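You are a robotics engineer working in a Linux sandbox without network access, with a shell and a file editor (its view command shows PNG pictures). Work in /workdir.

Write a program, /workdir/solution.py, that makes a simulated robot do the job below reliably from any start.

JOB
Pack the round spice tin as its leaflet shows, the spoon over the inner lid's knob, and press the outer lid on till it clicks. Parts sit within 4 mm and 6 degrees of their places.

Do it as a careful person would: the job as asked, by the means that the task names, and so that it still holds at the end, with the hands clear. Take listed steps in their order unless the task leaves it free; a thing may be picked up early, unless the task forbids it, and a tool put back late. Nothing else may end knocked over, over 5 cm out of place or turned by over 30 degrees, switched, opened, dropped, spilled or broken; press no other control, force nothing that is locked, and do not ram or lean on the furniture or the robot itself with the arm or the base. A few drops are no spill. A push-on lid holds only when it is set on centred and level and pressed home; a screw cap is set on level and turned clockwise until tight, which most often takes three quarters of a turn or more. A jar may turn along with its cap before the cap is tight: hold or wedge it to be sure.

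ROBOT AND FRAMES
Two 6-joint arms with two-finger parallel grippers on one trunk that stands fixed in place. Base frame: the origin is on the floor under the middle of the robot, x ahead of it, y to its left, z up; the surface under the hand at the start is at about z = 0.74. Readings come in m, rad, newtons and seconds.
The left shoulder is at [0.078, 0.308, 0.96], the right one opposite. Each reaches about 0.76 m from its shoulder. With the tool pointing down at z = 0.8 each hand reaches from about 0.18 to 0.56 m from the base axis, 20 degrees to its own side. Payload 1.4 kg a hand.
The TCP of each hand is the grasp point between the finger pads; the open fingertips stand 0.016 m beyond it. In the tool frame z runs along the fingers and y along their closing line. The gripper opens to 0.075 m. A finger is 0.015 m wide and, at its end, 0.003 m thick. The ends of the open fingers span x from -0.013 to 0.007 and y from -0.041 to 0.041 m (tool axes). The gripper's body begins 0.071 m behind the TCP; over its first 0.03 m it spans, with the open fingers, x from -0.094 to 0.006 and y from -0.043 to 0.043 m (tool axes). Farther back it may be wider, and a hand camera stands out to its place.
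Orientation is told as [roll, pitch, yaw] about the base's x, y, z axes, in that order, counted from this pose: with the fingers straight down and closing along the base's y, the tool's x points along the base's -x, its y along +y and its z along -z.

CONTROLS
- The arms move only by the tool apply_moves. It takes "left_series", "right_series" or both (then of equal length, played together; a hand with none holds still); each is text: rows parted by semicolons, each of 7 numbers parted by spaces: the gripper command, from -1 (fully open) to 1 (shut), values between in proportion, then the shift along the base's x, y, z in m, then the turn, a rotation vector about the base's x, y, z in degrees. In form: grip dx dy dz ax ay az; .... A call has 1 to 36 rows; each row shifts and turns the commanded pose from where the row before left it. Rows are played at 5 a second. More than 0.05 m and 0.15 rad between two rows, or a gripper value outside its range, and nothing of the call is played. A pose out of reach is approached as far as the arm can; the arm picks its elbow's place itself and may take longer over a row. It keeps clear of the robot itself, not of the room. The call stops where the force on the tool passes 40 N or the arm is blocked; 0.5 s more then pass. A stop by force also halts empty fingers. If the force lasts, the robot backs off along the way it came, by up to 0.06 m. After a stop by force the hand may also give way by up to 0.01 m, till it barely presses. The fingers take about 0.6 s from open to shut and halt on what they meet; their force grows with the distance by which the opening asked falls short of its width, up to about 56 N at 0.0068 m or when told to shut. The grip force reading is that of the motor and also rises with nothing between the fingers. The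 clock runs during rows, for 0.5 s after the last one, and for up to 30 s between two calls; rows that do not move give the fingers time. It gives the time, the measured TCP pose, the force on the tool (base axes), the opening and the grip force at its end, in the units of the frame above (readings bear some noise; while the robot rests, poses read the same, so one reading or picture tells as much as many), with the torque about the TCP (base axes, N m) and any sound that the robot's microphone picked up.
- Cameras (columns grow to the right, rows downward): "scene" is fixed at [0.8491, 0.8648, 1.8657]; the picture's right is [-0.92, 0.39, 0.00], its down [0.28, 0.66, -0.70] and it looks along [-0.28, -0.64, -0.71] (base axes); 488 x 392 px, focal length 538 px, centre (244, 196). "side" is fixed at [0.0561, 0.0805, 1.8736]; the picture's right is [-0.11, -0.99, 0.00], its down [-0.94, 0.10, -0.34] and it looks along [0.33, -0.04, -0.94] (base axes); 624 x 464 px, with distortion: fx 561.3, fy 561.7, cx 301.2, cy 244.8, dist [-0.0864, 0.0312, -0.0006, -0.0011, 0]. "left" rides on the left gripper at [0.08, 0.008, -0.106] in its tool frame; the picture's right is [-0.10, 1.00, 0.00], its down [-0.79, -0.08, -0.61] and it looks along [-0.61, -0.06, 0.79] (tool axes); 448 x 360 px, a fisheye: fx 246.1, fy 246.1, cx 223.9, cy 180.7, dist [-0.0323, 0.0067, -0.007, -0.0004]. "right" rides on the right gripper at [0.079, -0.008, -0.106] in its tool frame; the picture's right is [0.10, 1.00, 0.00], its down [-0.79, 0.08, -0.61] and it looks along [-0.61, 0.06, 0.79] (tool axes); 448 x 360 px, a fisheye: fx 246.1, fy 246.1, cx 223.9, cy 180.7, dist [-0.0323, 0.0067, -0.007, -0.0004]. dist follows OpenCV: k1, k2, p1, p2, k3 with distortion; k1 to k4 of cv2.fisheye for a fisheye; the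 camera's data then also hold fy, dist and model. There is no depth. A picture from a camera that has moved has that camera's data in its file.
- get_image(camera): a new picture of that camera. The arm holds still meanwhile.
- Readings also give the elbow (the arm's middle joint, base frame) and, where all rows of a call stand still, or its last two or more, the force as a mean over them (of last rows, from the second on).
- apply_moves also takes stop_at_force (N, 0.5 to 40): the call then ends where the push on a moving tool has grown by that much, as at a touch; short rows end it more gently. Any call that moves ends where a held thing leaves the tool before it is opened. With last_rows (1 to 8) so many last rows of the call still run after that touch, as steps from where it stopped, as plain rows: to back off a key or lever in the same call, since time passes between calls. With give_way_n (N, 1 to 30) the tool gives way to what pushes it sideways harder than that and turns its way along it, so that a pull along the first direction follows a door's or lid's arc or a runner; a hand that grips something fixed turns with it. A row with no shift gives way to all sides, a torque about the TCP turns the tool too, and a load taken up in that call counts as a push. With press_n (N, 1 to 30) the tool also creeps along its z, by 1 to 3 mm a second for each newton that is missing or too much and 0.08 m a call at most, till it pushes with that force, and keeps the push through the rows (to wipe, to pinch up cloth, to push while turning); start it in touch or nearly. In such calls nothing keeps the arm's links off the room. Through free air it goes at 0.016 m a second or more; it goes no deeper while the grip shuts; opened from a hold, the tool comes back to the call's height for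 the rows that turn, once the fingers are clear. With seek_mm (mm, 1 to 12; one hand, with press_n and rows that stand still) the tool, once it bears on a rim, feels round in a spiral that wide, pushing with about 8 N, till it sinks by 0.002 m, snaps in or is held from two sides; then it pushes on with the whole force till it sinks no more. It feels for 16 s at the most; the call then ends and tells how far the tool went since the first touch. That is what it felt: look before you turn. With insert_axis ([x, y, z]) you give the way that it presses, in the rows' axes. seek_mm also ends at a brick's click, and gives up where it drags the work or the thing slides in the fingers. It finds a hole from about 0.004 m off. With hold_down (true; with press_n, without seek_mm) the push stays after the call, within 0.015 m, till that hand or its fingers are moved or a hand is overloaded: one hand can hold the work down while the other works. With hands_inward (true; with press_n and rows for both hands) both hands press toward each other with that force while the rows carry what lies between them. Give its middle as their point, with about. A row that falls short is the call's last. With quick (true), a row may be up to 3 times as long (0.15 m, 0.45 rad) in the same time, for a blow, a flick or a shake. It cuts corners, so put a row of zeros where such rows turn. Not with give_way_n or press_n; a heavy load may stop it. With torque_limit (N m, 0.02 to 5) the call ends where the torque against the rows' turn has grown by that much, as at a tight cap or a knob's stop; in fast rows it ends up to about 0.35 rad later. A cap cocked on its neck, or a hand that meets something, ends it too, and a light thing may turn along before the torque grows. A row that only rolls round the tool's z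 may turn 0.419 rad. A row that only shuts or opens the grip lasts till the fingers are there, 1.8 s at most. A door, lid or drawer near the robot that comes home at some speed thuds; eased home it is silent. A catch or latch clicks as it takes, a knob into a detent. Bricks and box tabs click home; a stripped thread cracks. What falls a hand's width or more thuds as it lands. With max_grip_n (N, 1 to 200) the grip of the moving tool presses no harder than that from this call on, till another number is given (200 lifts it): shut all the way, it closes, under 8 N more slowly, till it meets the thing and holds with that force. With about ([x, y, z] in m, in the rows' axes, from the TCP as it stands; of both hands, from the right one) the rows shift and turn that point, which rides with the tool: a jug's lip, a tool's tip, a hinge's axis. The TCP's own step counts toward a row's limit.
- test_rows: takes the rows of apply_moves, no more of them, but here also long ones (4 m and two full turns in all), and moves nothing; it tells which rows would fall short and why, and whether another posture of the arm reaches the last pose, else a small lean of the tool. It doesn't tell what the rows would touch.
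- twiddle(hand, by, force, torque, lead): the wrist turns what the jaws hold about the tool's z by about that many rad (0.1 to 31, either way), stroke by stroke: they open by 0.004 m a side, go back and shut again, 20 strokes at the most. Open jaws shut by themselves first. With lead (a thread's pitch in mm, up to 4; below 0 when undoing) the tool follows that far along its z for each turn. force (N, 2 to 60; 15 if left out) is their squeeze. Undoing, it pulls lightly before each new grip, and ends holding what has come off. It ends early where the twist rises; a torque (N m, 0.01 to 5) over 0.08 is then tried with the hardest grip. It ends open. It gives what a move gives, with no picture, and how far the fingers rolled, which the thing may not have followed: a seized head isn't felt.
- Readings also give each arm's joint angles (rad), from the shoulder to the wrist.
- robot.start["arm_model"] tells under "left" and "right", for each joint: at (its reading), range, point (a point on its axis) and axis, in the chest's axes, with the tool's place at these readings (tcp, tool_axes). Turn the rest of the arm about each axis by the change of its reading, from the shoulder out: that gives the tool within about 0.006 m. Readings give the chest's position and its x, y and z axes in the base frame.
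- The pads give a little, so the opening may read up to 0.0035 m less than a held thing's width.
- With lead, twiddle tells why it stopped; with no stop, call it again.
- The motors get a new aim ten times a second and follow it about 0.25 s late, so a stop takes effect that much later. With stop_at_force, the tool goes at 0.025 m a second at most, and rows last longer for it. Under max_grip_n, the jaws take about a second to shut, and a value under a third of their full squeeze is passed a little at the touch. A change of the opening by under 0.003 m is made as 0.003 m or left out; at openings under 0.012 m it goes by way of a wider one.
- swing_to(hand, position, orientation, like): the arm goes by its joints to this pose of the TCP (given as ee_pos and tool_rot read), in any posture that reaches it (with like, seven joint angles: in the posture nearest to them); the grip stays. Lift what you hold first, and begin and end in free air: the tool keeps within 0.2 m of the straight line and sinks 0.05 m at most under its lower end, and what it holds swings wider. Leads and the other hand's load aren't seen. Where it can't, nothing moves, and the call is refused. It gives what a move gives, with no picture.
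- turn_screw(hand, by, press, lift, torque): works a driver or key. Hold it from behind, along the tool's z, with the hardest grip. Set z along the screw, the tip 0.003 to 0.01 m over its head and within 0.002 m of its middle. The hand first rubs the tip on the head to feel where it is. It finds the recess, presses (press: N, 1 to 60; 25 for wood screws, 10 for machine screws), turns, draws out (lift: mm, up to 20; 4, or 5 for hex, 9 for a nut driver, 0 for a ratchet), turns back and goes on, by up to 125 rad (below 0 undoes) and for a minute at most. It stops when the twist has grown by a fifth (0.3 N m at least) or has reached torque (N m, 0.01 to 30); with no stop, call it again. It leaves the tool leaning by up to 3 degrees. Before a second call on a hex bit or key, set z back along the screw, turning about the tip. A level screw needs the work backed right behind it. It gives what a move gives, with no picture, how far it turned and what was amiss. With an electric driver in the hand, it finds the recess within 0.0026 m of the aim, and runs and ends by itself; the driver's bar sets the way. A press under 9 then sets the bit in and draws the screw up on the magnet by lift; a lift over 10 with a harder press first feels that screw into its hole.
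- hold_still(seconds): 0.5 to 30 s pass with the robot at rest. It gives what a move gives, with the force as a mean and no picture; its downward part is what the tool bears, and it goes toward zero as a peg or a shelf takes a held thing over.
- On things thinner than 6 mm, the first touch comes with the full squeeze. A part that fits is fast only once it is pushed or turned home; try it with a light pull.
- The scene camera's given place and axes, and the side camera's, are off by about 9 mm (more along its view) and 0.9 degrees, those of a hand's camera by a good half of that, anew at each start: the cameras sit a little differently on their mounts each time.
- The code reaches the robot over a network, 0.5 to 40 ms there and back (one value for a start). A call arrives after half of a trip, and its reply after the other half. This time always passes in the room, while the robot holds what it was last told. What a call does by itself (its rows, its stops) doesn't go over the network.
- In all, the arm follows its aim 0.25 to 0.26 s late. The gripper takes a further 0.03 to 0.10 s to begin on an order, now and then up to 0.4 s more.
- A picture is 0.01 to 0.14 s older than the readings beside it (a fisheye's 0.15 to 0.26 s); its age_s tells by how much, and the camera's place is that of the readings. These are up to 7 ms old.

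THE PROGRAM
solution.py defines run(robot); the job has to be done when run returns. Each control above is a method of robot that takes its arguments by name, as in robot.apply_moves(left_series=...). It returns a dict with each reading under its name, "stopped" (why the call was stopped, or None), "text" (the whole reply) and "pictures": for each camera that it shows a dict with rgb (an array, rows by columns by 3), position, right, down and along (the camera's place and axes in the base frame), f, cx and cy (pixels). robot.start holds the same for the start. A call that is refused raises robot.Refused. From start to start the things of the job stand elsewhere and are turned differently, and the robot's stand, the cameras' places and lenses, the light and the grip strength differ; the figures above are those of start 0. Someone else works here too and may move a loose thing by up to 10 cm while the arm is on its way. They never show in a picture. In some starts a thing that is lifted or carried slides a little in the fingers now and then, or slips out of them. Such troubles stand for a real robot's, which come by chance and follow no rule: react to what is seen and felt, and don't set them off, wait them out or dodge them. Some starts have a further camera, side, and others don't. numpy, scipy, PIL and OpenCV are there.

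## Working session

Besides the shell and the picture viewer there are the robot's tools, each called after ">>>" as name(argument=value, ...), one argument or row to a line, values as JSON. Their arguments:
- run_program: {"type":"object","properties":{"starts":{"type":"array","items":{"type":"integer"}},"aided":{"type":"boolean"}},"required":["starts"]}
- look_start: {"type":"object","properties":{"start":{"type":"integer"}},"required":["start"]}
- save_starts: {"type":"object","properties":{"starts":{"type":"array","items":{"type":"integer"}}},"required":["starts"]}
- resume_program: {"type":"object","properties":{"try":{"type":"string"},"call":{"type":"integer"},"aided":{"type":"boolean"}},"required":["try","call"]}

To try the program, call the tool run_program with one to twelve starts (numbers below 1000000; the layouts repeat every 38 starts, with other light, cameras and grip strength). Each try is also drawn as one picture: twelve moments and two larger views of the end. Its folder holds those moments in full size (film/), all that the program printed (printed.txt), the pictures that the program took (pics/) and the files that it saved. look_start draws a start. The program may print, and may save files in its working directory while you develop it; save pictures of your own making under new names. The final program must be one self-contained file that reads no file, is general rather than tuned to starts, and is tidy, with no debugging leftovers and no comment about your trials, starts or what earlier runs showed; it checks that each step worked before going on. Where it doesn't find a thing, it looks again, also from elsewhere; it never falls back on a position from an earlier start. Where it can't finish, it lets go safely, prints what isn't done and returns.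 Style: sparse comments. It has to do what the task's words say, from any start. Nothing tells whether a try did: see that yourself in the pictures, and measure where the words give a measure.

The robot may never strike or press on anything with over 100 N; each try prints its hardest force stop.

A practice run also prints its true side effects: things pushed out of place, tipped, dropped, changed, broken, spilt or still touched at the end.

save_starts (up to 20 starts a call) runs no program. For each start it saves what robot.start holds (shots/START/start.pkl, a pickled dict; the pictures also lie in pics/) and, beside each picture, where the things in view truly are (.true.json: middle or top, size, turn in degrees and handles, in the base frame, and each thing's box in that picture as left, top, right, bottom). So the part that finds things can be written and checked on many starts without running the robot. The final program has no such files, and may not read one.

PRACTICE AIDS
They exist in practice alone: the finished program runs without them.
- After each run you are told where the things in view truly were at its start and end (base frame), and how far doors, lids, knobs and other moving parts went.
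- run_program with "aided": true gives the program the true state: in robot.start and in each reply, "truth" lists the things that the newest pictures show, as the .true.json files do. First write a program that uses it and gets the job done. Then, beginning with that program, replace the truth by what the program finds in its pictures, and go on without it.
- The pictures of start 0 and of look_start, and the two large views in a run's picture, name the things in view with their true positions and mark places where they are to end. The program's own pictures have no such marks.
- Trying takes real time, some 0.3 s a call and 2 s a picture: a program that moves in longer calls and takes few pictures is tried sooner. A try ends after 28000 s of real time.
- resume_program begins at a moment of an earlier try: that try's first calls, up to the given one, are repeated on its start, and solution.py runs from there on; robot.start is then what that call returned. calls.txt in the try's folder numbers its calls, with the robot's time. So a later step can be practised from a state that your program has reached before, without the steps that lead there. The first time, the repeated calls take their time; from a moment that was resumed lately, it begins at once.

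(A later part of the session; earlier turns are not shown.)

```bash
cd /workdir; wc -l src/*.py; cat src/60_plan.py
```

```text
    19 src/00_head.py
   134 src/10_geometry.py
   272 src/20_picture.py
   272 src/30_belief.py
   225 src/40_arm.py
   190 src/50_view.py
   303 src/55_scene.py
   225 src/60_plan.py
   284 src/70_job.py
   219 src/80_pack.py
    10 src/90_run.py
  2153 total

# ---------------------------------------------------------------- planning

TRAVEL_HEIGHT = 0.072
PITCHES = np.radians([-20, -10, 0, 8, 15, 20, 25, 30, 35, 40, 45, 50, 56])
HEADINGS = np.radians(np.arange(-110, 111, 10))
RELAY_COST = 3.0
WAYS_TO_TURN_OVER = {(SPOON.grips[0], pitch, 0.0): (100 * (0.8 - pitch), 0.0) for pitch in PITCHES[9:11]}

Carry = collections.namedtuple("Carry", "cost arm grip pitch turned yaw spot")
NO_CARRY = Carry(np.inf, *[None] * 6)


def hand_points(opening):
    z = -np.sort(-np.r_[np.arange(0.016, -0.024, -0.004), np.linspace(-0.024, -0.062, 6)])
    front, back, thickness = (np.interp(-z, -FINGER_SECTIONS[:, 0], FINGER_SECTIONS[:, k]) for k in (1, 2, 3))
    finger = np.vstack([np.c_[front + k * (back - front), opening / 2 + outer * thickness, z]
                        for k, outer in ((0, 0), (0, 1), (0.5, 1), (1, 1))])
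    return np.vstack([finger, finger * [1, -1, 1], HAND_BODY])


class Room:
    """What stands in a hand's way, each thing taken as solid down to the table.

    A wall runs along the table's right edge, and the things of another job stand beyond its left edge.
    """

    def __init__(self, scene, without=None):
        things = [t for t in scene.things if t.known and t is not without and not isinstance(t.carrier, Arm)
                  and (t.carrier or t is scene.tin or not t.doubted)]
        self.solids = np.array([[*t.pose.out(np.array([x, 0, top])), radius, t.shape is TIN]
                                for t in things for x, radius, _, top in t.shape.solids]
                               + [[*at(shoulder(hand), 1.25), 0.062, False] for hand in SIDE])
        self.leaflet = scene.leaflet.pose if scene.leaflet.known else None
        self.table, self.wall = scene.table, scene.table[0, 1] - 0.012

    def clearance(self, points, centre=None):
        """The least gap around each set of points; about a centre inside the tin, that is hollow."""
        x, y, z = np.moveaxis(points, -1, 0)
        gap = np.minimum(np.maximum(x - BEAM_FRONT, z - BEAM_TOP), y - self.wall)
        for beyond in (0.04, 0.16):
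            gap = np.minimum(gap, np.maximum(self.table[1, 1] - y, z - TABLE - 2 * beyond) + beyond)
        for *middle, top, radius, hollow in self.solids:
            across = np.hypot(x - middle[0], y - middle[1]) - radius
            if hollow and centre is not None and norm(centre - middle) < radius:
                across = -across - 0.002
            gap = np.minimum(gap, np.maximum(across, z - top))
        if self.leaflet:
            x, y, z = np.moveaxis(self.leaflet.into(points), -1, 0)
            slope = (z * LEAFLET_DEPTH - x * LEAFLET_HEIGHT) / np.hypot(LEAFLET_DEPTH, LEAFLET_HEIGHT)
            gap = np.minimum(gap, np.max([np.abs(y) - LEAFLET_HALF, slope, z - LEAFLET_HEIGHT], 0) - 0.008)
        return gap.min(-1)

    def gaps(self, poses, points, centre=None):
        return self.clearance(np.array([pose.out(points) for pose in poses]), centre)

    def spare(self, shape, pose):
        """The gap around a thing that is set down on the table in this pose."""
        return min(self.clearance(at(pose.out(np.array([x, 0, z])), TABLE)[None]) - radius
                   for x, radius, *ends in shape.solids for z in ends)


def lift_strain(arm, tool):
    return arm.strain(tool) + arm.strain(tool.moved(TRAVEL_HEIGHT * UP), 0.01) / 2


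def ways(arm, room, pose, grips, fine=False):
    """The cost and the turn of each way to hold a thing at this pose. Round things count the best turn alone."""
    outward, best = bearing(pose.p - shoulder(arm.hand)), {}
    for grip in grips:
        holds = []
        for pitch, turned in itertools.product(PITCHES, outward + HEADINGS if grip.turns is None else grip.turns):
            tool = pose @ grip.hold(turned, pitch)
            cost = lift_strain(arm, tool) + ((pitch - 0.15) / (0.25 if fine else 0.5)) ** 2
            if cost < np.inf and grip.pitches[0] < pitch < grip.pitches[1]:
                holds.append((cost, pitch, turned, tool))
        if holds:
            points = hand_points(grip.width + 0.005 if fine else grip.opening)
            gaps = room.gaps([tool for *_, tool in holds], points, pose.p[:2])
            for (cost, pitch, turned, _), gap in zip(holds, gaps + (0.006 if fine else 0.0)):
                cost += 30 * np.exp(-gap / 0.003) + 2 * np.exp(-gap / 0.012) + grip.cost
                key = grip, pitch, None if grip.turns is None else turned
                if gap > 0.002 and cost < best.get(key, (np.inf,))[0]:
                    best[key] = cost, turned
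    return best


def link(arm, here, there, yaw, spot=None):
    """The cheapest carry between two sets of ways, the second of them for a thing at this yaw."""
    carries = [Carry(here[key][0] + there[key][0], arm, key[0], key[1], here[key][1],
                     yaw + (there[key][1] if key[2] is None else 0.0), spot) for key in here if key in there]
    return min(carries, key=lambda carry: carry.cost, default=NO_CARRY)


def free_spots(room, thing, arm, count):
    """Roomy places on the table that this arm and the right one reach with ease."""
    radius = min(thing.shape.radius, 0.095)
    near = np.maximum(room.table[0] + radius + 0.015, [0.27, -0.42])
    far = np.minimum(room.table[1] - radius, [0.58, 0.24])
    x, y = np.meshgrid(np.arange(near[0], far[0], 0.015), np.arange(near[1], far[1], 0.015))
    places = np.stack([x.ravel(), y.ravel(), np.full(x.size, TABLE)], 1)
    gap = room.clearance(places[:, None]) - radius
    stretch = sum((np.linalg.norm((places - shoulder(hand))[:, :2], axis=1) - 0.38) ** 2
                  for hand in {arm.hand, "right"})
    votes = np.where(gap > 0.015, 10 + np.minimum(gap, 0.06) / 0.02 - stretch / 0.01, -1)
    return places[peaks(places, votes, 0, 0.05, count)]


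def plan_carry(scene, thing, goal):
    """How to bring a thing to its goal in the tin: at once with the right hand, or by way of a free spot.

    Without a goal, the thing is the spoon, and it is to be held so that it can be turned over.
    """
    right, room, shape = scene.arms["right"], Room(scene, thing), thing.shape
    packed = scene.in_tin(thing.xy)
    at_goal = ways(right, room, goal, shape.grips[:1], fine=True) if goal else WAYS_TO_TURN_OVER
    here = {arm: ways(arm, room, thing.frame, shape.grips, packed) for arm in scene.arms.values()}
    best = link(right, here[right], at_goal, bearing(goal.R[:, 0]) if goal else 0.0)
    for arm in here:
        if min([cost for cost, _ in here[arm].values()], default=np.inf) + RELAY_COST > best.cost:
            continue
        for spot in free_spots(room, thing, arm, 4):
            outward = bearing(spot - shoulder("right"))
            for yaw in outward + np.radians([0, 45, -45, 90, -90]) if shape is SPOON else [0.0]:
                pose = Pose(spot - at(along(yaw) * BOWL / 2 * (shape is SPOON), 0), rz(yaw))
                first = link(arm, here[arm], ways(arm, room, pose, shape.grips), yaw, pose.p)
                second = link(right, ways(right, room, pose, shape.grips[:1]), at_goal, 0.0)
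                if first.cost + second.cost + RELAY_COST < best.cost:
                    best = first._replace(cost=first.cost + second.cost + RELAY_COST)
    if best.cost == np.inf:
        raise Trouble("no hand can get at it")
    return best


def plan_rescue(scene, thing):
    """How to take a thing that has fallen, so that it can be stood up, or at least be turned part of the way."""
    room, pose, best = Room(scene, thing), thing.pose, NO_CARRY
    grips = thing.shape.grips + SIDE_GRIPS * (thing in scene.cups)
    for arm, grip in itertools.product(scene.arms.values(), grips):
        turns = bearing(pose.R[2]) + np.radians(np.arange(0, 360, 10)) if grip.turns is None else grip.turns
        points = hand_points(min(grip.opening, grip.width + 0.012))
        for turned, pitch in itertools.product(turns, np.radians(np.arange(-150, 210, 10))):
            tool = pose @ grip.hold(turned, pitch)
            lean, left_over = tilt(-tool.R), max(0, pitch - 0.8, -pitch - 0.4)
            cost = grip.cost + (lean / 0.5) ** 2 + (tool.R[2, 1] / 0.25) ** 2
            cost += 30 * min(left_over, 1) ** 2 + 5 * left_over
            if lean < 1.05 and grip.pitches[0] < pitch < grip.pitches[1] and cost < best.cost:
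                gap = min(room.gaps([tool], points, pose.p[:2])[0], 3 * (tool.out(points)[:, 2].min() - TABLE))
                cost += lift_strain(arm, tool) + 15 * np.exp(-gap / 0.003)
                if gap > -0.006 and cost < best.cost:
                    best = Carry(cost, arm, grip, pitch, turned, None, None)
    if best is NO_CARRY:
        raise Trouble("no hand can get at it where it fell")
    return best


def plan_rest(scene, arm):
    """The pose in which to set the load down on a free spot, as upright as the arm allows."""
    room, local, points, best = Room(scene), arm.load.local, hand_points(OPEN), (np.inf, None)
    for spot in free_spots(room, arm.load, arm, 5):
        headings = bearing(spot - shoulder(arm.hand)) + HEADINGS[1::2]
        for heading, pitch in itertools.product(headings, [-1.07, -1.0, -0.9, -0.7, -0.5, *PITCHES]):
            rest = Pose(spot, tool_axes(heading, pitch) @ local.R)
            rest = rest.moved((TABLE - rest.out(arm.load.shape.hull)[:, 2].min()) * UP)
            tool = rest @ local.inv()
            cost = lift_strain(arm, tool) + (tilt(rest.R) / 0.15) ** 2
            if cost < best[0] and min(room.gaps([tool], points)[0], room.spare(arm.load.shape, rest)) > 0.008:
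                best = cost, rest
    if best[1] is None:
        raise Trouble("there is no free spot to set it down")
    return best[1]


def ways_between(arm, a, b):
    """Poses to pass: none, one drawn in toward the robot, or those that the joints pass on their own."""
    straight = line(arm.hand, a, b, 0.02)
    middle = straight[(len(straight) - 1) // 2]
    inward = at(np.array([0.40, -0.15 * SIDE[arm.hand]]) - middle.p[:2], 0)
    joints = np.linspace(arm.joints_for(a), arm.joints_for(b), 7)[1:-1]
    return [[], [middle.moved(0.4 * inward)], [middle.moved(inward)],
            [arm.true_pose(q, 0.0, arm.belief[arm.hand]) for q in joints]]


def plan_route(scene, arm, goal):
    """Poses that lead to the goal: straight up, over all that stands about, and straight down."""
    points, room, best = hand_points(arm.width), Room(scene), (-np.inf, None)
    if arm.load:
        points = np.vstack([points, arm.pose.into(arm.load.hull)])
    enough = np.clip(room.gaps([arm.pose, goal], points).min() - 0.002, 0.004, 0.013)
    for height in TABLE + TRAVEL_HEIGHT + np.array([0, 0.02, 0.05, 0.09, 0.13]):
        a, b = (pose.moved(max(0, height - pose.out(points)[:, 2].min()) * UP) for pose in (arm.pose, goal))
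        for passed in ways_between(arm, a, b):
            path = [pose for start, end in zip([a, *passed], [*passed, b]) for pose in line(arm.hand, start, end, 0.02)]
            over_table = [pose.out(points)[:, 2].min() - TABLE - 0.03 for pose in path]
            short = np.array([max(0.0, 0.02 - arm.leeway(pose)[1].min()) for pose in path])
            gap = min(0.013, (np.minimum(room.gaps(path, points), over_table) - 0.25 * short).min())
            if gap > 0 and gap - 0.1 * short.max() > best[0] + 0.001:
                best = gap - 0.1 * short.max(), [a, *passed, b, goal]
            if best[0] >= enough:
                return best[1]
    if best[1] is None:
        raise Trouble(f"there is no clear way for the {arm.hand} hand")
    return best[1]


def visible_share(scene, arm, tool, thing):
    return in_sight(scene.pictures[arm.hand], tool @ arm.mount, thing.hull, []).mean()


def plan_viewpoint(scene, arm, point, way):
    """A pose from which the camera sees the point from about this way, clear of the fingers; None if there is none."""
    room, points, outward = Room(scene), hand_points(OPEN), bearing(point - shoulder(arm.hand))
    aims = unit(np.array([[0, -0.33, 1], [0, -0.55, 1], [0.5, -0.3, 1], [-0.5, -0.3, 1], [0.8, 0, 1], [-0.8, 0, 1]]))
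    pitches, options, best = np.radians([-15, 0, 12, 24, 36]), [], (np.inf, None)
    for heading, pitch, lean, aim in itertools.product(HEADINGS[1::2], pitches, (0, 0.4), aims):
        R = rz(outward) @ ry(-lean) @ tool_axes(heading, pitch)
        tool = Pose(point - R @ arm.mount.out(0.24 * aim), R)
        tool = tool.moved(max(0.0, TABLE + 0.115 - tool.out(points)[:, 2].min()) * UP)
        aside = norm(unit(tool.out(arm.mount.p) - point) - unit(way))
        options.append(((pitch / 0.4) ** 2 + 5 * lean + 3 * aim[0] ** 2 + (aside / 0.12) ** 2, tool))
    for cost, tool in sorted(options, key=lambda option: option[0]):
        if cost < best[0] and cost + arm.strain(tool) < best[0] and room.gaps([tool], points)[0] > 0.02:
            shown = in_sight(scene.pictures[arm.hand], tool @ arm.mount, point + circle(0.04, 0.0, 12), [])
            best = min(best, (cost + arm.strain(tool) + 30 * (1 - shown.mean()), tool), key=lambda option: option[0])
    return best[1]
```

```bash
cd /workdir; cat src/40_arm.py; cat tools/lib.py
```

```text
# ---------------------------------------------------------------- arms

class Trouble(Exception):
    """A step did not work; the text says which."""


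class GaveUp(Exception):
    """The job cannot be finished, though it was tried again and again."""


# Sections of a finger in the tool frame: z, front and back in x, thickness.
FINGER_SECTIONS = np.array([[16, -3.5, 7.3, 2.6], [8, -11.2, 6.8, 4.4], [0, -17.7, 6.3, 6.2], [-8, -23, 5.8, 8],
                            [-24, -34, 5, 15.7], [-52, -78, 5, 27], [-62, -92, 5, 27]]) / 1000
HAND_BODY = np.array([*itertools.product(np.linspace(-94, 6, 5), np.linspace(-48, 48, 4), [-69]),
                      *itertools.product((-100, 20), (-50, 50), (-110, -190)),
                      *itertools.product((50, 66, 96), (-22, 0, 22), (-95, -125)),
                      *circle(45, -240, 8) - [44, 0, 0]]) / 1000
MID_POSTURE = np.array([0.4, 0.6, 1.3, 1.0, 1.57, 0.0])
# How an arm differs from its readings, in mm and mrad. The rows are the joints' offsets, their change
# with posture, gear play, passing drift, and the errors of the flange and of the stand.
ARM_BIAS = np.array([[1.1, 7.0, -2.6, 0, 0, 0], [-1.6, 3.4, -3.3, -11.3, -11.5, -1.8], [2.7, 1.9, 1.3, 1.2, 1.9, 1.9],
                     [0, 0, 0, 0, 0, 0], [-0.8, 0, -0.9, -1.3, -1.6, -1.3], [-2.2, 0, -2.8, 4.1, -13.6, 0.4]]) / 1000
ARM_SPREAD = np.array([[2.5, 4, 4, 35, 35, 35], [2.5, 4, 3, 3, 4, 2], [1.7, 0.7, 0.7, 0.7, 1, 2.5],
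                       [2, 1.6, 1, 2.3, 1.6, 2.9], [0.6, 0.6, 0.8, 3, 3, 5], [1.5, 2, 1.5, 3, 3.5, 1]]) / 1000
PLAY, DRIFT = ARM_BIAS[2], ARM_SPREAD[3]
# The joints' stiffness (N m / rad), how far friction lets them trail their aim, and the least turn worth making.
STIFFNESS = np.array([80.0, 80, 80, 10, 10, 10])
FRICTION = np.array([4, 18, 9, 11, 8, 6.5]) / 1000
LEAST_TURN = np.array([0.8, 1.5, 2, 3, 2, 4]) / 1000
FASTEST = np.array([0.12, 0.07, 0.11, 0.11, 0.14, 0.14])


def heading_of(hand, pose):
    """The tool's heading, within half a turn of the way from the shoulder to it."""
    outward = bearing(pose.p - shoulder(hand))
    return outward + wrap(bearing(pose.R[:, 1]) - np.pi / 2 - outward)


def line(hand, a, b, step):
    """Poses from a to b that turn about the vertical, so that a load stays upright."""
    first, last = heading_of(hand, a), heading_of(hand, b)
    lean = rz(-first) @ a.R
    change = turn_vector(rz(-last) @ b.R @ lean.T)
    n = int(max(norm(b.p - a.p) / step, np.hypot(last - first, norm(change)) / 0.13)) + 1
    return [Pose(a.p + (b.p - a.p) * k, rz(first + (last - first) * k) @ turn(change * k) @ lean)
            for k in np.arange(1, n + 1) / n]


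def row_text(grip, step):
    return "%.4f %.6f %.6f %.6f %.4f %.4f %.4f" % (grip, *step[:3], *np.degrees(step[3:]))


class Arm:
    """Moves one hand in the true frame, through the estimate of how it differs from its readings."""

    def __init__(self, robot, belief, hand):
        self.robot, self.belief, self.hand, self.keys = robot, belief, hand, [hand]
        belief.reset(hand, ARM_SPREAD.ravel())
        self.q, self.lag, self.sag = None, np.zeros(6), np.zeros(6)
        self.grip, self.load, self.held_width = -1.0, None, None
        self.read(robot.start)
        self.halted()
        self.mount, self.other, self.stopped, self.snapped = camera_mount(hand), None, None, False

    def read(self, reply):
        rotation = Rotation.from_euler("xyz", reply[self.hand + "_tool_rot"]).as_matrix()
        self.reading = Pose(reply[self.hand + "_ee_pos"], rotation @ DOWN_POSE)
        self.width, self.force = reply[self.hand + "_grip_width"], np.array(reply[self.hand + "_wrist_force"])
        q = inverse(self.hand, self.reading)
        if q[2] < 0.5:
            q = np.delete(reply[self.hand + "_joint angles"], 2)
        if self.q is not None:
            self.lag = np.clip(self.lag - (q - self.q) / PLAY, -1, 1)
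            keep, spread = np.ones(36), np.zeros(36)
            keep[18:24] = np.exp(-np.abs(q - self.q) / 0.08 - 0.05)
            spread[18:24] = DRIFT * np.sqrt(1 - keep[18:24] ** 2)
            self.belief.fade(self.hand, spread, keep)
        self.q = q

    def halted(self):
        """The next rows count from about where the arm stands."""
        self.aim, self.command, self.anchored = self.reading, self.q, False

    def anchor(self):
        """A swing on the spot, in free air, makes the rows count from a known pose again."""
        orientation = Rotation.from_matrix(self.aim.R @ DOWN_POSE).as_euler("xyz")
        with contextlib.suppress(self.robot.Refused):
            reply = self.robot.swing_to(hand=self.hand, position=self.aim.p.tolist(), orientation=orientation.tolist(),
                                        like=np.insert(self.q, 2, 0.0).tolist())
            self.anchored = True
            self.heed(reply)

    def heed(self, reply):
        self.read(reply)
        self.snapped |= "snap" in reply["text"] or "click" in reply["text"]
        self.stopped = reply["stopped"] or ("out of reach" if "out of reach" in reply["text"] else None)
        if reply["stopped"]:
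            self.other.read(reply)
            self.other.halted()
        if self.stopped:
            self.halted()

    @staticmethod
    def faults(errors):
        """The joints' offsets, gains and play, the flange's pose, and the stand's shift and turn."""
        offset, gain, play, drift, flange, stand = errors.reshape(6, 6) + ARM_BIAS
        # The wrist's errors are largely made up for at the shoulder.
        swing, shift = [0.29 * offset[4], 0, 0, 0, 0, 0], [0.26 * offset[3], 0, 0]
        return offset + drift + swing, gain, play, flange, stand[:3] + shift, stand[3:]

    def true_pose(self, q, lag, errors):
        offset, gain, play, flange, shift, lean = self.faults(errors)
        joints = q + offset + gain * (q - MID_POSTURE) + lag * play
        pose = forward(self.hand, joints) @ Pose(flange[:3], turn(flange[3:]))
        return Pose(shoulder(self.hand) + shift, turn(lean)) @ pose.moved(-shoulder(self.hand))

    def pose_at(self, values):
        return self.true_pose(self.q, self.lag, values[self.hand])

    @property
    def pose(self):
        return self.pose_at(self.belief)

    def rough_joints(self, pose):
        offset, *_, shift, _ = self.faults(self.belief[self.hand])
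        return inverse(self.hand, Pose(pose.p - shift, pose.R)) - offset

    def joints_for(self, pose):
        """The joints' readings, gear play aside, at which the tool truly is at this pose."""
        goal = pose
        for _ in range(3):
            miss = twist_between(self.true_pose(self.rough_joints(goal), 0.0, self.belief[self.hand]), pose)
            goal = goal.moved(miss[:3], miss[3:])
        return self.rough_joints(goal)

    def leeway(self, pose):
        """The joints at a pose, and how far each is from its limit and the elbow from straight, as read or truly."""
        q = np.array([self.rough_joints(pose), inverse(self.hand, pose)])
        return q[0], np.c_[np.minimum(q - JOINT_LOW, JOINT_HIGH - q), (q[:, 2] - 0.5) / 2].min(0)

    def strain(self, pose, margin=0.06):
        """How awkward a pose is for the joints; infinite if it is out of reach or puts the hand on the table."""
        q, leeway = self.leeway(pose)
        if leeway.min() < margin or pose.out(HAND_BODY)[:, 2].min() < TABLE + 0.012:
            return np.inf
        wrist = (q[5] / 1.5) ** 2 + ((q[4] - np.pi / 2) / 0.6) ** 2
        return float((np.maximum(0.25 - leeway, 0) ** 2).sum() / 0.01 + wrist)

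    def play(self, commands, rest=3, **options):
        """Send joint angles as rows, and then rest for so many rows."""
        rows = []
        for command in np.clip(commands, JOINT_LOW + 0.005, JOINT_HIGH - 0.005) if len(commands) else ():
            steps = int(np.abs((command - self.command) / FASTEST).max()) + 1
            for q in np.linspace(self.command, command, steps + 1)[1:]:
                aim = forward(self.hand, q)
                step, self.aim, self.command = twist_between(self.aim, aim), aim, q
                n = int(max(norm(step[:3]) / 0.048, norm(step[3:]) / 0.145)) + 1
                rows += [row_text(self.grip, step / n)] * n
        rows += [row_text(self.grip, np.zeros(6))] * rest
        for i in range(0, len(rows), 36):
            try:
                reply = self.robot.apply_moves(**{self.hand + "_series": "; ".join(rows[i:i + 36])}, **options)
            except self.robot.Refused as refusal:
                self.halted()
                raise Trouble(f"a move was refused ({refusal})") from refusal
            self.heed(reply)
            if self.stopped:
                break
        if self.load:
            self.load.loosen(slack(0.0003, 0.0003, 0.004, 0.002))
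            if abs(self.width - self.held_width) > 0.005 and self.grip == 1:
                raise Trouble("it slipped from the fingers")

    def move(self, *poses, step=0.012):
        """Go through these poses, each joint aimed so far ahead as its friction holds it back."""
        start, q, commands, way = self.pose, self.q + self.lag * PLAY, [], np.zeros(6)
        for a, b in zip((start, *poses), poses):
            for goal in map(self.joints_for, line(self.hand, a, b, step)):
                moving = np.abs(goal - q) > LEAST_TURN
                way, q = np.where(moving, np.sign(goal - q), way), np.where(moving, goal, q)
                if not commands:
                    commands.append(self.q + self.sag + 0.7 * way * FRICTION)
                commands.append(np.where(way, q + way * (FRICTION + PLAY), self.q) + self.sag)
        self.play(commands)
        held_up = poses[-1].p[2] < start.p[2] and self.miss(poses[-1])[2] < -0.004
        if not self.stopped and not (held_up and norm(poses[-1].p - start.p) < 0.06):
            surprise = np.clip(commands[-1] - self.q - self.sag - way * FRICTION, -0.012, 0.012) * (way != 0)
            self.sag = np.clip(self.sag + 0.3 * surprise, -0.03, 0.03)

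    def travel(self, *poses):
        self.move(*poses, step=0.03 if self.load else 0.045)
        if not self.anchored and not self.stopped and self.pose.p[2] > TABLE + 0.14:
            self.anchor()
        if norm(self.pose.p - poses[-1].p) > 0.025:
            raise Trouble(f"the {self.hand} arm was stopped on its way ({self.stopped})")

    def miss(self, pose):
        """How far the foot of the load, or else the fingertips, are from their place at this pose of the tool."""
        here = self.pose
        point = here.into(self.load.pose.p) if self.load else FINGERTIP
        return pose.out(point) - here.out(point)

    def settle(self, pose, across, height, tries=4):
        for attempt in range(tries + 1):
            miss = self.miss(pose)
            there = norm(miss[:2]) < across and abs(miss[2]) < height
            if there or attempt == tries:
                return there
            self.move(pose)

    def push(self, point, force):
        """Push with this force at a point that the hand bears on, where the arm stands."""
        _, points, axes = chain(self.hand, self.q)
        give = np.cross(axes, point - points) @ force / STIFFNESS
        command = self.q + self.sag + give + np.clip(give, -FRICTION, FRICTION)
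        self.play(np.linspace(self.command, command, 5)[1:])

    def open(self, width=OPEN):
        self.grip = float(np.clip(1 - 2 * width / OPEN, -1, 1))
        self.play([], rest=4)

    def shut(self, force):
        self.grip = 1.0
        self.play([], rest=8, max_grip_n=force)
import glob,pickle,json,sys,time,os
for _f in sorted(glob.glob('/workdir/src/[0-8]*.py')): exec(compile(open(_f).read(),_f,'exec'))
np.set_printoptions(precision=2,suppress=True,linewidth=200)
sys.path.insert(0,'/workdir/tools')
from sheet import sheet
from PIL import Image
def read_pose(r,h): return Pose(r[h+'_ee_pos'],Rotation.from_euler('xyz',r[h+'_tool_rot']).as_matrix()@DOWN_POSE)
def start(s): return pickle.load(open(f'/workdir/shots/{s}/start.pkl','rb'))
def truth(s):
    T={}
    for f in glob.glob(f'/workdir/shots/{s}/pics/*.true.json'):
        for t in json.load(open(f))['things']: T[t['name']]=t
    return T
TRUE_NAME={'tin':'round spice tin','inner lid':'flat inner lid','outer lid':'deep outer lid','spoon':'brass spice spoon',**{n:n+' cup' for n in SPICES}}
def canvas(pic,k=2,mask=False):
    im=pic.rgb.copy()
    if mask: im[pic.free==0]=im[pic.free==0]*.6+[0,0,90]
    return cv2.resize(im.astype(np.uint8),None,fx=k,fy=k,interpolation=cv2.INTER_CUBIC)
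def dots(im,uv,k=2,col=(255,0,255)):
    for u,v in (uv+.5)*k-.5:
        if 0<=u<im.shape[1]-1 and 0<=v<im.shape[0]-1: im[int(v):int(v)+2,int(u):int(u)+2]=col
def overlay(view,k=2):
    im=canvas(view.picture,k); cam=view.camera
    for t,o in view.parts(view.things): dots(im,view.picture.pixels(cam.into(t.pose.out(o.points))),k,(255,0,255) if view.match.get(t,0)>.45 else (0,255,255))
    return Image.fromarray(im)
class Dummy:
    def __init__(s,st): s.start=st
SHAPES=lambda: {'tin':TIN,'inner lid':INNER_LID,'outer lid':OUTER_LID,'spoon':SPOON,**CUPS}
def restore(sn):
    B=Belief(); B.mean,B.covariance,B.slots=sn['mean'].copy(),sn['cov'].copy(),dict(sn['slots'])
    A={}
    for h in SIDE:
        a=A[h]=Arm.__new__(Arm); a.belief,a.hand,a.keys,a.q,a.lag,a.width,a.mount,a.load=B,h,[h],sn['q'],sn['lag'],sn['width'],Pose(*sn['mount']),None
    T={n:Thing(B,n,s) for n,s in SHAPES().items()}
    for n,(p,R,c) in sn['things'].items():
        T[n].rest=Pose(p,R); T[n].carrier=A.get(c) or T.get(c)
        if c in A: A[c].load=T[n]
    return View(A[sn['h']],Picture(sn['data']),list(T.values())),T
def snaps(run): return pickle.load(open(f'/workdir/runs/{run}/snaps.pkl','rb'))
def true_pose(n,tr):
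    yaw=np.radians(tr['yaw']) if n=='spoon' else 0.
    return Pose(at(np.array(tr['centre'][:2])-.0285*(n=='spoon')*along(yaw),tr['foot_top_z'][0]),rz(yaw))
class Lazy(Picture):
    last=[None]
    def __getattr__(s,n):
        if n not in('rgb','smooth','level'): raise AttributeError(n)
        if s.last[0] is not s: rgb=s.rgb8.astype(np.float32); s.last[:]=[s,dict(rgb=rgb,smooth=cv2.GaussianBlur(rgb,(0,0),.7),level=cv2.GaussianBlur(rgb,(0,0),3.)+14)]
        return s.last[1][n]
def anch(pattern='*'):
    D=[]
    for f in sorted(glob.glob(f'/tmp/anch_{pattern}.pkl')):
        for i,d in enumerate(pickle.load(open(f,'rb'))):
            p=Lazy.__new__(Lazy); p.__dict__=d['pic']; d['pic']=p; d['cam']=Pose(*d['cam']); d['id']=f[10:-4]+':%d'%i; D.append(d)
    return D
def world(d):
    B=Belief(); W={}
    for n,s in SHAPES().items():
        if TRUE_NAME[n] in d['T']: W[n]=Thing(B,n,s); W[n].put(true_pose(n,d['T'][TRUE_NAME[n]]),slack())
    return W
def unwrap(d,W,n,radii,z,k=180):
    """picture sampled on circles of the thing"""
    P=np.stack([circle(r,z,k) for r in radii]); return sample(d['pic'].rgb,d['pic'].pixels(d['cam'].into(W[n].pose.out(P))))
def crop(d,p,size,k=4):
    C=d['cam'].into(p); uv=d['pic'].pixels(C); h=max(12,size/norm(C)*246); M=np.array([[2*h/200,0,uv[0]-h],[0,2*h/200,uv[1]-h]])
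    return cv2.warpAffine(d['pic'].rgb,M,(200,200),flags=cv2.INTER_CUBIC|cv2.WARP_INVERSE_MAP).clip(0,255).astype(np.uint8),M
SH={'tin':TIN,'cup':CUPS['cumin'],'white':CUPS['salt'],**CUPS,'inner':INNER_LID,'outer':OUTER_LID,'spoon':SPOON,'leaflet':LEAFLET}
_logs={}
def log(run):
    if run not in _logs: _logs[run]=pickle.load(open(f'/workdir/runs/{run}/log.pkl','rb'))
    return _logs[run]
_pics={}
def reply(run,call):
    L=log(run)
    if run not in _pics:
        fs=sorted((f for f in glob.glob(f'/workdir/runs/{run}/pics/*.png') if not os.path.basename(f).startswith('000')),key=lambda f:int(os.path.basename(f).split('_')[0]))
        cs=[i for i,l in enumerate(L) if i and l[2].get('pictures')]; assert len(fs)>=len(cs),(len(fs),len(cs)); _pics[run]=dict(zip(cs,fs[len(fs)-len(cs):]))
    r=dict(L[call][2]); r['pictures']={c:{**p,'rgb':np.array(Image.open(_pics[run][call] if call else f'/workdir/runs/{run}/pics/000_{c}.png').convert('RGB'))} for c,p in r['pictures'].items()}; return r
class Replay:
    def __init__(s,st): s.start=st
    def get_image(s,camera): return s.reply
def scene_of(run,sn):
    rb=Replay(reply(run,0)); S=Scene(rb); B=S.belief; B.mean,B.covariance,B.slots=sn['mean'].copy(),sn['cov'].copy(),dict(sn['slots']); rb.reply=reply(run,sn['call']); by=dict(S.arms); by.update({t.name:t for t in S.things+[S.leaflet]})
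    for d in sn['things']:
        if d['key'] not in by: c=by[d['key']]=Thing(B,d['key'],SH[d['shape']]); S.cups.append(c); S.things.append(c)
    for d in sn['things']:
        t=by[d['key']]; t.rest=d['rest'] and Pose(*d['rest']); t.carrier=by.get(d['carrier']); t.fallen=d.get('fallen',False); t.doubted,t.sightings,t.colours=d['doubted'],d['sightings'],list(d['colours'])
        if d['name'] in SPICES: S.spices[d['name']]=t; t.shape=CUPS[d['name']]
    for h,d in sn['arms'].items():
        a=S.arms[h]; a.q,a.lag,a.width,a.mount,a.reading,a.load=d['q'],d['lag'],d['width'],Pose(*d['mount']),Pose(*d['reading']),by.get(d['load']); a.target=a.pose
    S.numbers=itertools.count(1000); return S,S.arms[sn['hand']]
def snap(run,call): return next(s for s in snaps(run) if s['call']>=call)
```

```bash
cd /workdir; cat src/70_job.py; grep -n "HAND\b" src/*.py | head
```

```text
# ---------------------------------------------------------------- handling

PARK = {"right": Pose([0.28, -0.37, 0.98], tool_axes(-0.1)), "left": Pose([0.28, 0.43, 0.98], tool_axes(0.5))}
# Position, heading and pitch of the poses from which the hands look over the table.
VANTAGES = {"right": [(0.40, -0.25, 0.98, 0, 0), (0.29, -0.26, 0.99, 0, 0), (0.55, -0.35, 0.95, 0, 18),
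                      (0.48, -0.14, 0.96, 25, 10), (0.31, -0.06, 0.99, 10, 0)],
            "left": [(0.30, 0.14, 0.99, -10, 0), (0.42, 0.16, 0.97, 0, 5), (0.55, 0.20, 0.95, 0, 22),
                     (0.46, 0.05, 0.95, -30, 15), (0.31, 0.03, 0.97, -70, 5)]}
SEARCH_PLACES = np.array(list(itertools.product((0.28, 0.48, 0.68), (-0.36, -0.16, 0.04, 0.24))))


class Handling:
    """Looking for, taking and setting down the things, each step checked by eye and by feel."""

    def __init__(self, robot):
        self.scene = Scene(robot)
        self.tin, self.right = self.scene.tin, self.scene.arms["right"]
        self.random = np.random.default_rng(1)

    def park(self, arm):
        if norm(arm.pose.p - PARK[arm.hand].p) > 0.03:
            arm.travel(*plan_route(self.scene, arm, PARK[arm.hand]))

    def go(self, arm, pose):
        self.park(arm.other)
        arm.travel(*plan_route(self.scene, arm, pose))

    def look_from(self, arm, pose, search):
        """The view from this pose; None if the hand does not get there."""
        try:
            self.go(arm, pose)
        except Trouble as trouble:
            print(f"On the way to look: {trouble}")
            return None
        return self.scene.look(arm, search)

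    def vantages(self, arm):
        """The poses from which a hand looks over the table, each leant as far as the wrist needs."""
        for x, y, z, heading, pitch in VANTAGES[arm.hand]:
            poses = [Pose([x, y, z - k / 100], tool_axes(*np.radians([heading, pitch + 4 * k]))) for k in range(4)]
            for pose in poses:
                if arm.strain(pose) < np.inf and Room(self.scene).gaps([pose], hand_points(OPEN))[0] > 0.02:
                    yield pose
                    break

    def calibrate(self, arm):
        for pose in self.vantages(arm):
            mount, match = calibrate_mount(arm.hand, self.scene.pictures[arm.hand], arm.width)
            if match > 0.6:
                arm.mount = mount
                return
            self.go(arm, pose)
            self.scene.picture(arm)
        raise Trouble(f"the {arm.hand} camera does not show its fingers")

    def survey(self):
        """Look over the whole table with both hands."""
        for arm in self.scene.arms.values():
            for pose in self.vantages(arm):
                view = self.look_from(arm, pose, search=True)
                if view:
                    self.scene.find_leaflet(view)
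        self.sweep()

    def found(self, *names):
        return all(thing and (thing.carrier or thing.sightings > 1) for thing in map(self.scene.get, names))

    def arm_for(self, xy):
        return self.scene.arms["right" if xy[1] < 0.06 else "left"]

    def sweep(self):
        """Look at the table part by part from near, and again at what was only glimpsed, till all is found."""
        for y, x in list(itertools.product((0.24, 0.10, -0.08, -0.24, -0.40), (0.69, 0.54, 0.39, 0.25))) * 3:
            for name in NAMES:
                thing = self.scene.get(name)
                if thing and not self.found(name):
                    self.inspect(self.arm_for(thing.xy), thing.hull.mean(0), search=True)
            if self.found(*NAMES):
                return
            xy = [x, y] + self.random.uniform(-0.03, 0.03, 2)
            self.inspect(self.arm_for(xy), at(xy, TABLE + 0.03), search=True)
        raise GaveUp("not found: " + ", ".join(name for name in NAMES if not self.found(name)))

    def inspect(self, arm, point, way=UP, search=False):
        pose = plan_viewpoint(self.scene, arm, point, way)
        return pose and self.look_from(arm, pose, search)

    def search_near(self, name, xy, least=0.39):
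        """Look around a place from several sides, for the thing standing and then, with so much support, fallen."""
        views = []
        for way in (UP, *circle(0.5, 1.0, 3) @ rz(self.random.uniform(0, 2 * np.pi))):
            if self.found(name):
                return
            glimpsed = self.scene.get(name)
            point = at(glimpsed.xy if glimpsed else xy, TABLE + 0.03)
            views += filter(None, [self.inspect(self.arm_for(point), point, way, search=True)])
        if self.found(name) or name == "tin" or not views:
            return
        _, pose = self.scene.find_fallen(views, name, xy, 0.17)
        middle, axis = pose.out(0.02 * UP), at(along(bearing(pose.R[:, 2])), 0)
        views = [self.inspect(self.arm_for(middle), middle, way, search=True) for way in (UP + axis, UP - axis, UP)]
        views = list(filter(None, views))
        if views and not self.found(name):
            support, pose = self.scene.find_fallen(views, name, middle[:2], 0.04)
            if support > least:
                self.scene.accept_fallen(views, name, pose)

    def locate(self, name):
        """The thing of this name; if it is not where it was, look around there and then farther and farther off."""
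        last = self.scene.last_places[name]
        places = [last, *sorted(SEARCH_PLACES, key=lambda xy: norm(xy - last))]
        for least, xy in itertools.product((0.39, 0.36, 0.33), places):
            self.search_near(name, xy, least)
            if self.found(name):
                return self.scene.get(name)
        raise GaveUp(f"the {name} is not found")

    def check(self, arm, name, thing, planned):
        """Make sure by eye that the thing still is where the hand is going for it."""
        self.scene.look(arm)
        moved = twist_between(planned, thing.frame)
        if self.scene.get(name) is not thing or thing.astray or norm(moved[:2]) > 0.012 or abs(moved[5]) > 0.2:
            raise Trouble("it is no longer where it was")

    def take(self, name, carry):
        arm, grip, thing = carry.arm, carry.grip, self.scene.get(name)
        planned, tight = thing.frame, self.scene.in_tin(thing.xy) and thing in self.scene.cups

        def grasp(height):
            return (thing.frame @ grip.hold(carry.turned, carry.pitch)).moved(height * UP)

        arm.open(grip.width + 0.008 if tight else grip.opening)
        above = thing.hull[:, 2].max() - grasp(0.0).out(FINGERTIP)[2] + 0.008
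        if visible_share(self.scene, arm, grasp(above + 0.04), thing) < 0.5:
            self.inspect(arm, thing.hull.mean(0))
        self.go(arm, grasp(above + 0.04))
        self.check(arm, name, thing, planned)
        arm.move(grasp(above))
        self.check(arm, name, thing, planned)
        arm.settle(grasp(above), 0.0012 if tight else 0.003, 0.005, 3)
        arm.move(grasp(0.0))
        held_up = arm.miss(grasp(0.0))[2] < -0.007
        if held_up or not (arm.settle(grasp(0.0), 0.0025, 0.002) or norm(arm.miss(grasp(0.0))) < 0.005):
            raise Trouble("the fingers did not get around it")
        arm.shut(grip.force)
        if abs(arm.width - grip.width) > (0.006 if thing.fallen else 0.0035):
            raise Trouble(f"the fingers closed to {arm.width * 1000:.0f} mm instead of on it")
        self.scene.grasped(arm, thing, grip)
        clear = np.maximum(np.array([BEAM_FRONT + 0.014, Room(self.scene).wall + 0.02]) - thing.hull[:, :2].min(0), 0)
        low = arm.pose.moved(at(clear, 0.01))
        arm.move(low, low.moved(max(0.015, TABLE + TRAVEL_HEIGHT - 0.01 - thing.hull[:, 2].min()) * UP))
        self.watch(arm)

    def watch(self, arm):
        """See how the load sits in the fingers."""
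        view = self.scene.look(arm)
        if view.misses(arm.load) and abs(arm.width - arm.held_width) > 0.0015:
            raise Trouble("it has shifted in the fingers")
        return view

    @staticmethod
    def holding(arm, pose):
        """The tool's pose that brings the load to this pose."""
        return pose @ arm.load.pose.inv() @ arm.pose

    def align(self, arm, goal, across):
        """Bring the load to its goal in the air, till a new picture shows it there."""
        for _ in range(3):
            arm.settle(self.holding(arm, goal()), across, 0.0025)
            self.watch(arm)
            if norm((goal().p - arm.load.pose.p)[:2]) < 1.3 * across:
                return

    def pass_edge(self, arm, goal, edge, below, across):
        """Lower the load past an edge that is so high above its goal, to so far below that edge."""
        for attempt in range(7):
            scatter = 0.0012 * (attempt > 1) * along(2.4 * attempt)
            self.align(arm, lambda: goal().moved(at(scatter, edge + 0.005)), across)
            arm.move(self.holding(arm, goal().moved(at(scatter, edge - below))))
            if arm.load.pose.p[2] < goal().p[2] + edge - min(below / 2, 0.005):
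                return
        raise Trouble("it does not go in")

    def land(self, arm, goal, across, look=True):
        """Go down the last millimetres till the load stands; returns how far above its goal it stays."""
        if look:
            arm.move(self.holding(arm, goal().moved(0.005 * UP)))
            self.watch(arm)
        for _ in range(3):
            arm.move(self.holding(arm, goal()))
            miss = goal().p - arm.load.pose.p
            if norm(miss[:2]) < across and miss[2] > -0.002:
                break
        return -miss[2]

    def release(self, arm, z, carrier, play):
        arm.open(arm.width + play)
        self.scene.released(arm, z, carrier)
        arm.move(arm.pose.moved(0.015 * UP), arm.pose.moved(0.055 * UP), step=0.008)
        return self.scene.look(arm)

    def set_down(self, arm, spot):
        self.go(arm, self.holding(arm, spot.moved(0.055 * UP)))
        self.watch(arm)
        if Room(self.scene).spare(arm.load.shape, spot) < 0.004:
            raise Trouble("the spot to set it down is taken")
        self.land(arm, lambda: spot, 0.01)
        self.release(arm, TABLE, None, 0.018)

    def set_aside(self, name):
        carry = plan_rescue(self.scene, self.scene.get(name))
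        self.take(name, carry)
        self.set_down(carry.arm, plan_rest(self.scene, carry.arm))

    def stand_up(self, name):
        """The thing of this name, standing; if it has fallen, it is first set upright on a free spot."""
        for _ in range(3):
            thing = self.locate(name)
            if not thing.fallen:
                return thing
            self.set_aside(name)
        raise Trouble("it does not stand")

    def overturned(self, thing):
        """Whether the thing is the spoon and lies upside down after a fall, judged from three sides."""
        if thing.shape is not SPOON or not thing.tumbled:
            return False
        evidence, bowl = 0.0, np.array([BOWL, 0, 0])
        for way in circle(0.45, 1.0, 3):
            view = self.inspect(self.arm_for(thing.xy), thing.pose.out(bowl), way)
            if view and view.confirms(thing):
                evidence += view.bowl_up(thing.pose.out(bowl))
        if not evidence or thing.doubted:
            raise Trouble("it is no longer where it was")
        thing.tumbled = evidence < 0
        return thing.tumbled

    def turn_over(self, arm):
        """Stand the overturned spoon on the edge of its bowl, leant so that it tips back the right way up."""
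        arm.load.put(arm.load.pose @ OVERTURNED, slack(), arm, fallen=True)
        tool = self.holding(arm, plan_rest(self.scene, arm))
        self.go(arm, tool.moved(0.05 * UP))
        arm.move(tool.moved(0.002 * UP))
        arm.open()
        self.note_loss(arm)

    def note_loss(self, arm):
        self.scene.lose(arm.load)
        arm.load = None
        arm.move(arm.pose.moved(max(0.01, TABLE + 0.13 - arm.pose.p[2]) * UP))

    def free_hands(self):
        """Set down what is still held, so that the tin can be seen anew, and take note of what has slipped."""
        for arm in self.scene.arms.values():
            if arm.load and abs(arm.width - arm.held_width) < 0.005:
                self.set_down(arm, plan_rest(self.scene, arm))
                self.tin.sightings = 0
            elif arm.load:
                self.note_loss(arm)
                arm.open()
            elif arm.grip > 0.9:
                arm.open(arm.width + 0.02)

    def nudge(self, name, goal):
        """Slide a cup along the floor of the tin with the fingertips spread inside its rim."""
        arm, cup, grip = self.right, self.scene.get(name), Grip(0, CUP_HEIGHT - 0.006, 0.022, 0.022, 0)
        outward = bearing(cup.pose.p - shoulder(arm.hand))
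        holds = [grip.hold(outward + turned, pitch) for turned in HEADINGS[6:-6] for pitch in PITCHES[2:8]]
        hold = min(holds, key=lambda hold: arm.strain(cup.frame @ hold) + 5 * (1 + hold.R[2, 2]))
        arm.open(grip.opening)
        self.go(arm, (cup.frame @ hold).moved(0.04 * UP))
        self.check(arm, name, cup, cup.frame)
        if cup.doubted:
            raise Trouble(f"the {name} is not seen in the tin")
        arm.settle((cup.frame @ hold).moved(0.012 * UP), 0.003, 0.003)
        arm.settle(cup.frame @ hold, 0.0015, 0.0015, 3)
        arm.open(0.040)
        shift = at((goal().p - cup.pose.p)[:2], 0)
        cup.put(Pose(cup.pose.p + shift), slack(0.002, 0.0004, 0.003), self.tin)
        arm.settle((cup.frame @ hold).moved(0.0006 * unit(shift)), 0.0008, 0.003)
        arm.open(grip.opening)
        arm.move(arm.pose.moved(0.05 * UP))
        self.scene.look(arm)
src/10_geometry.py:90:HAND = np.array([0.044, 0.0, 0.1662])
src/10_geometry.py:112:    return Pose(p + R @ HAND, R), np.array(points), np.array(axes)
src/10_geometry.py:122:    w = pose.p - pose.R @ HAND - shoulder(hand)
```

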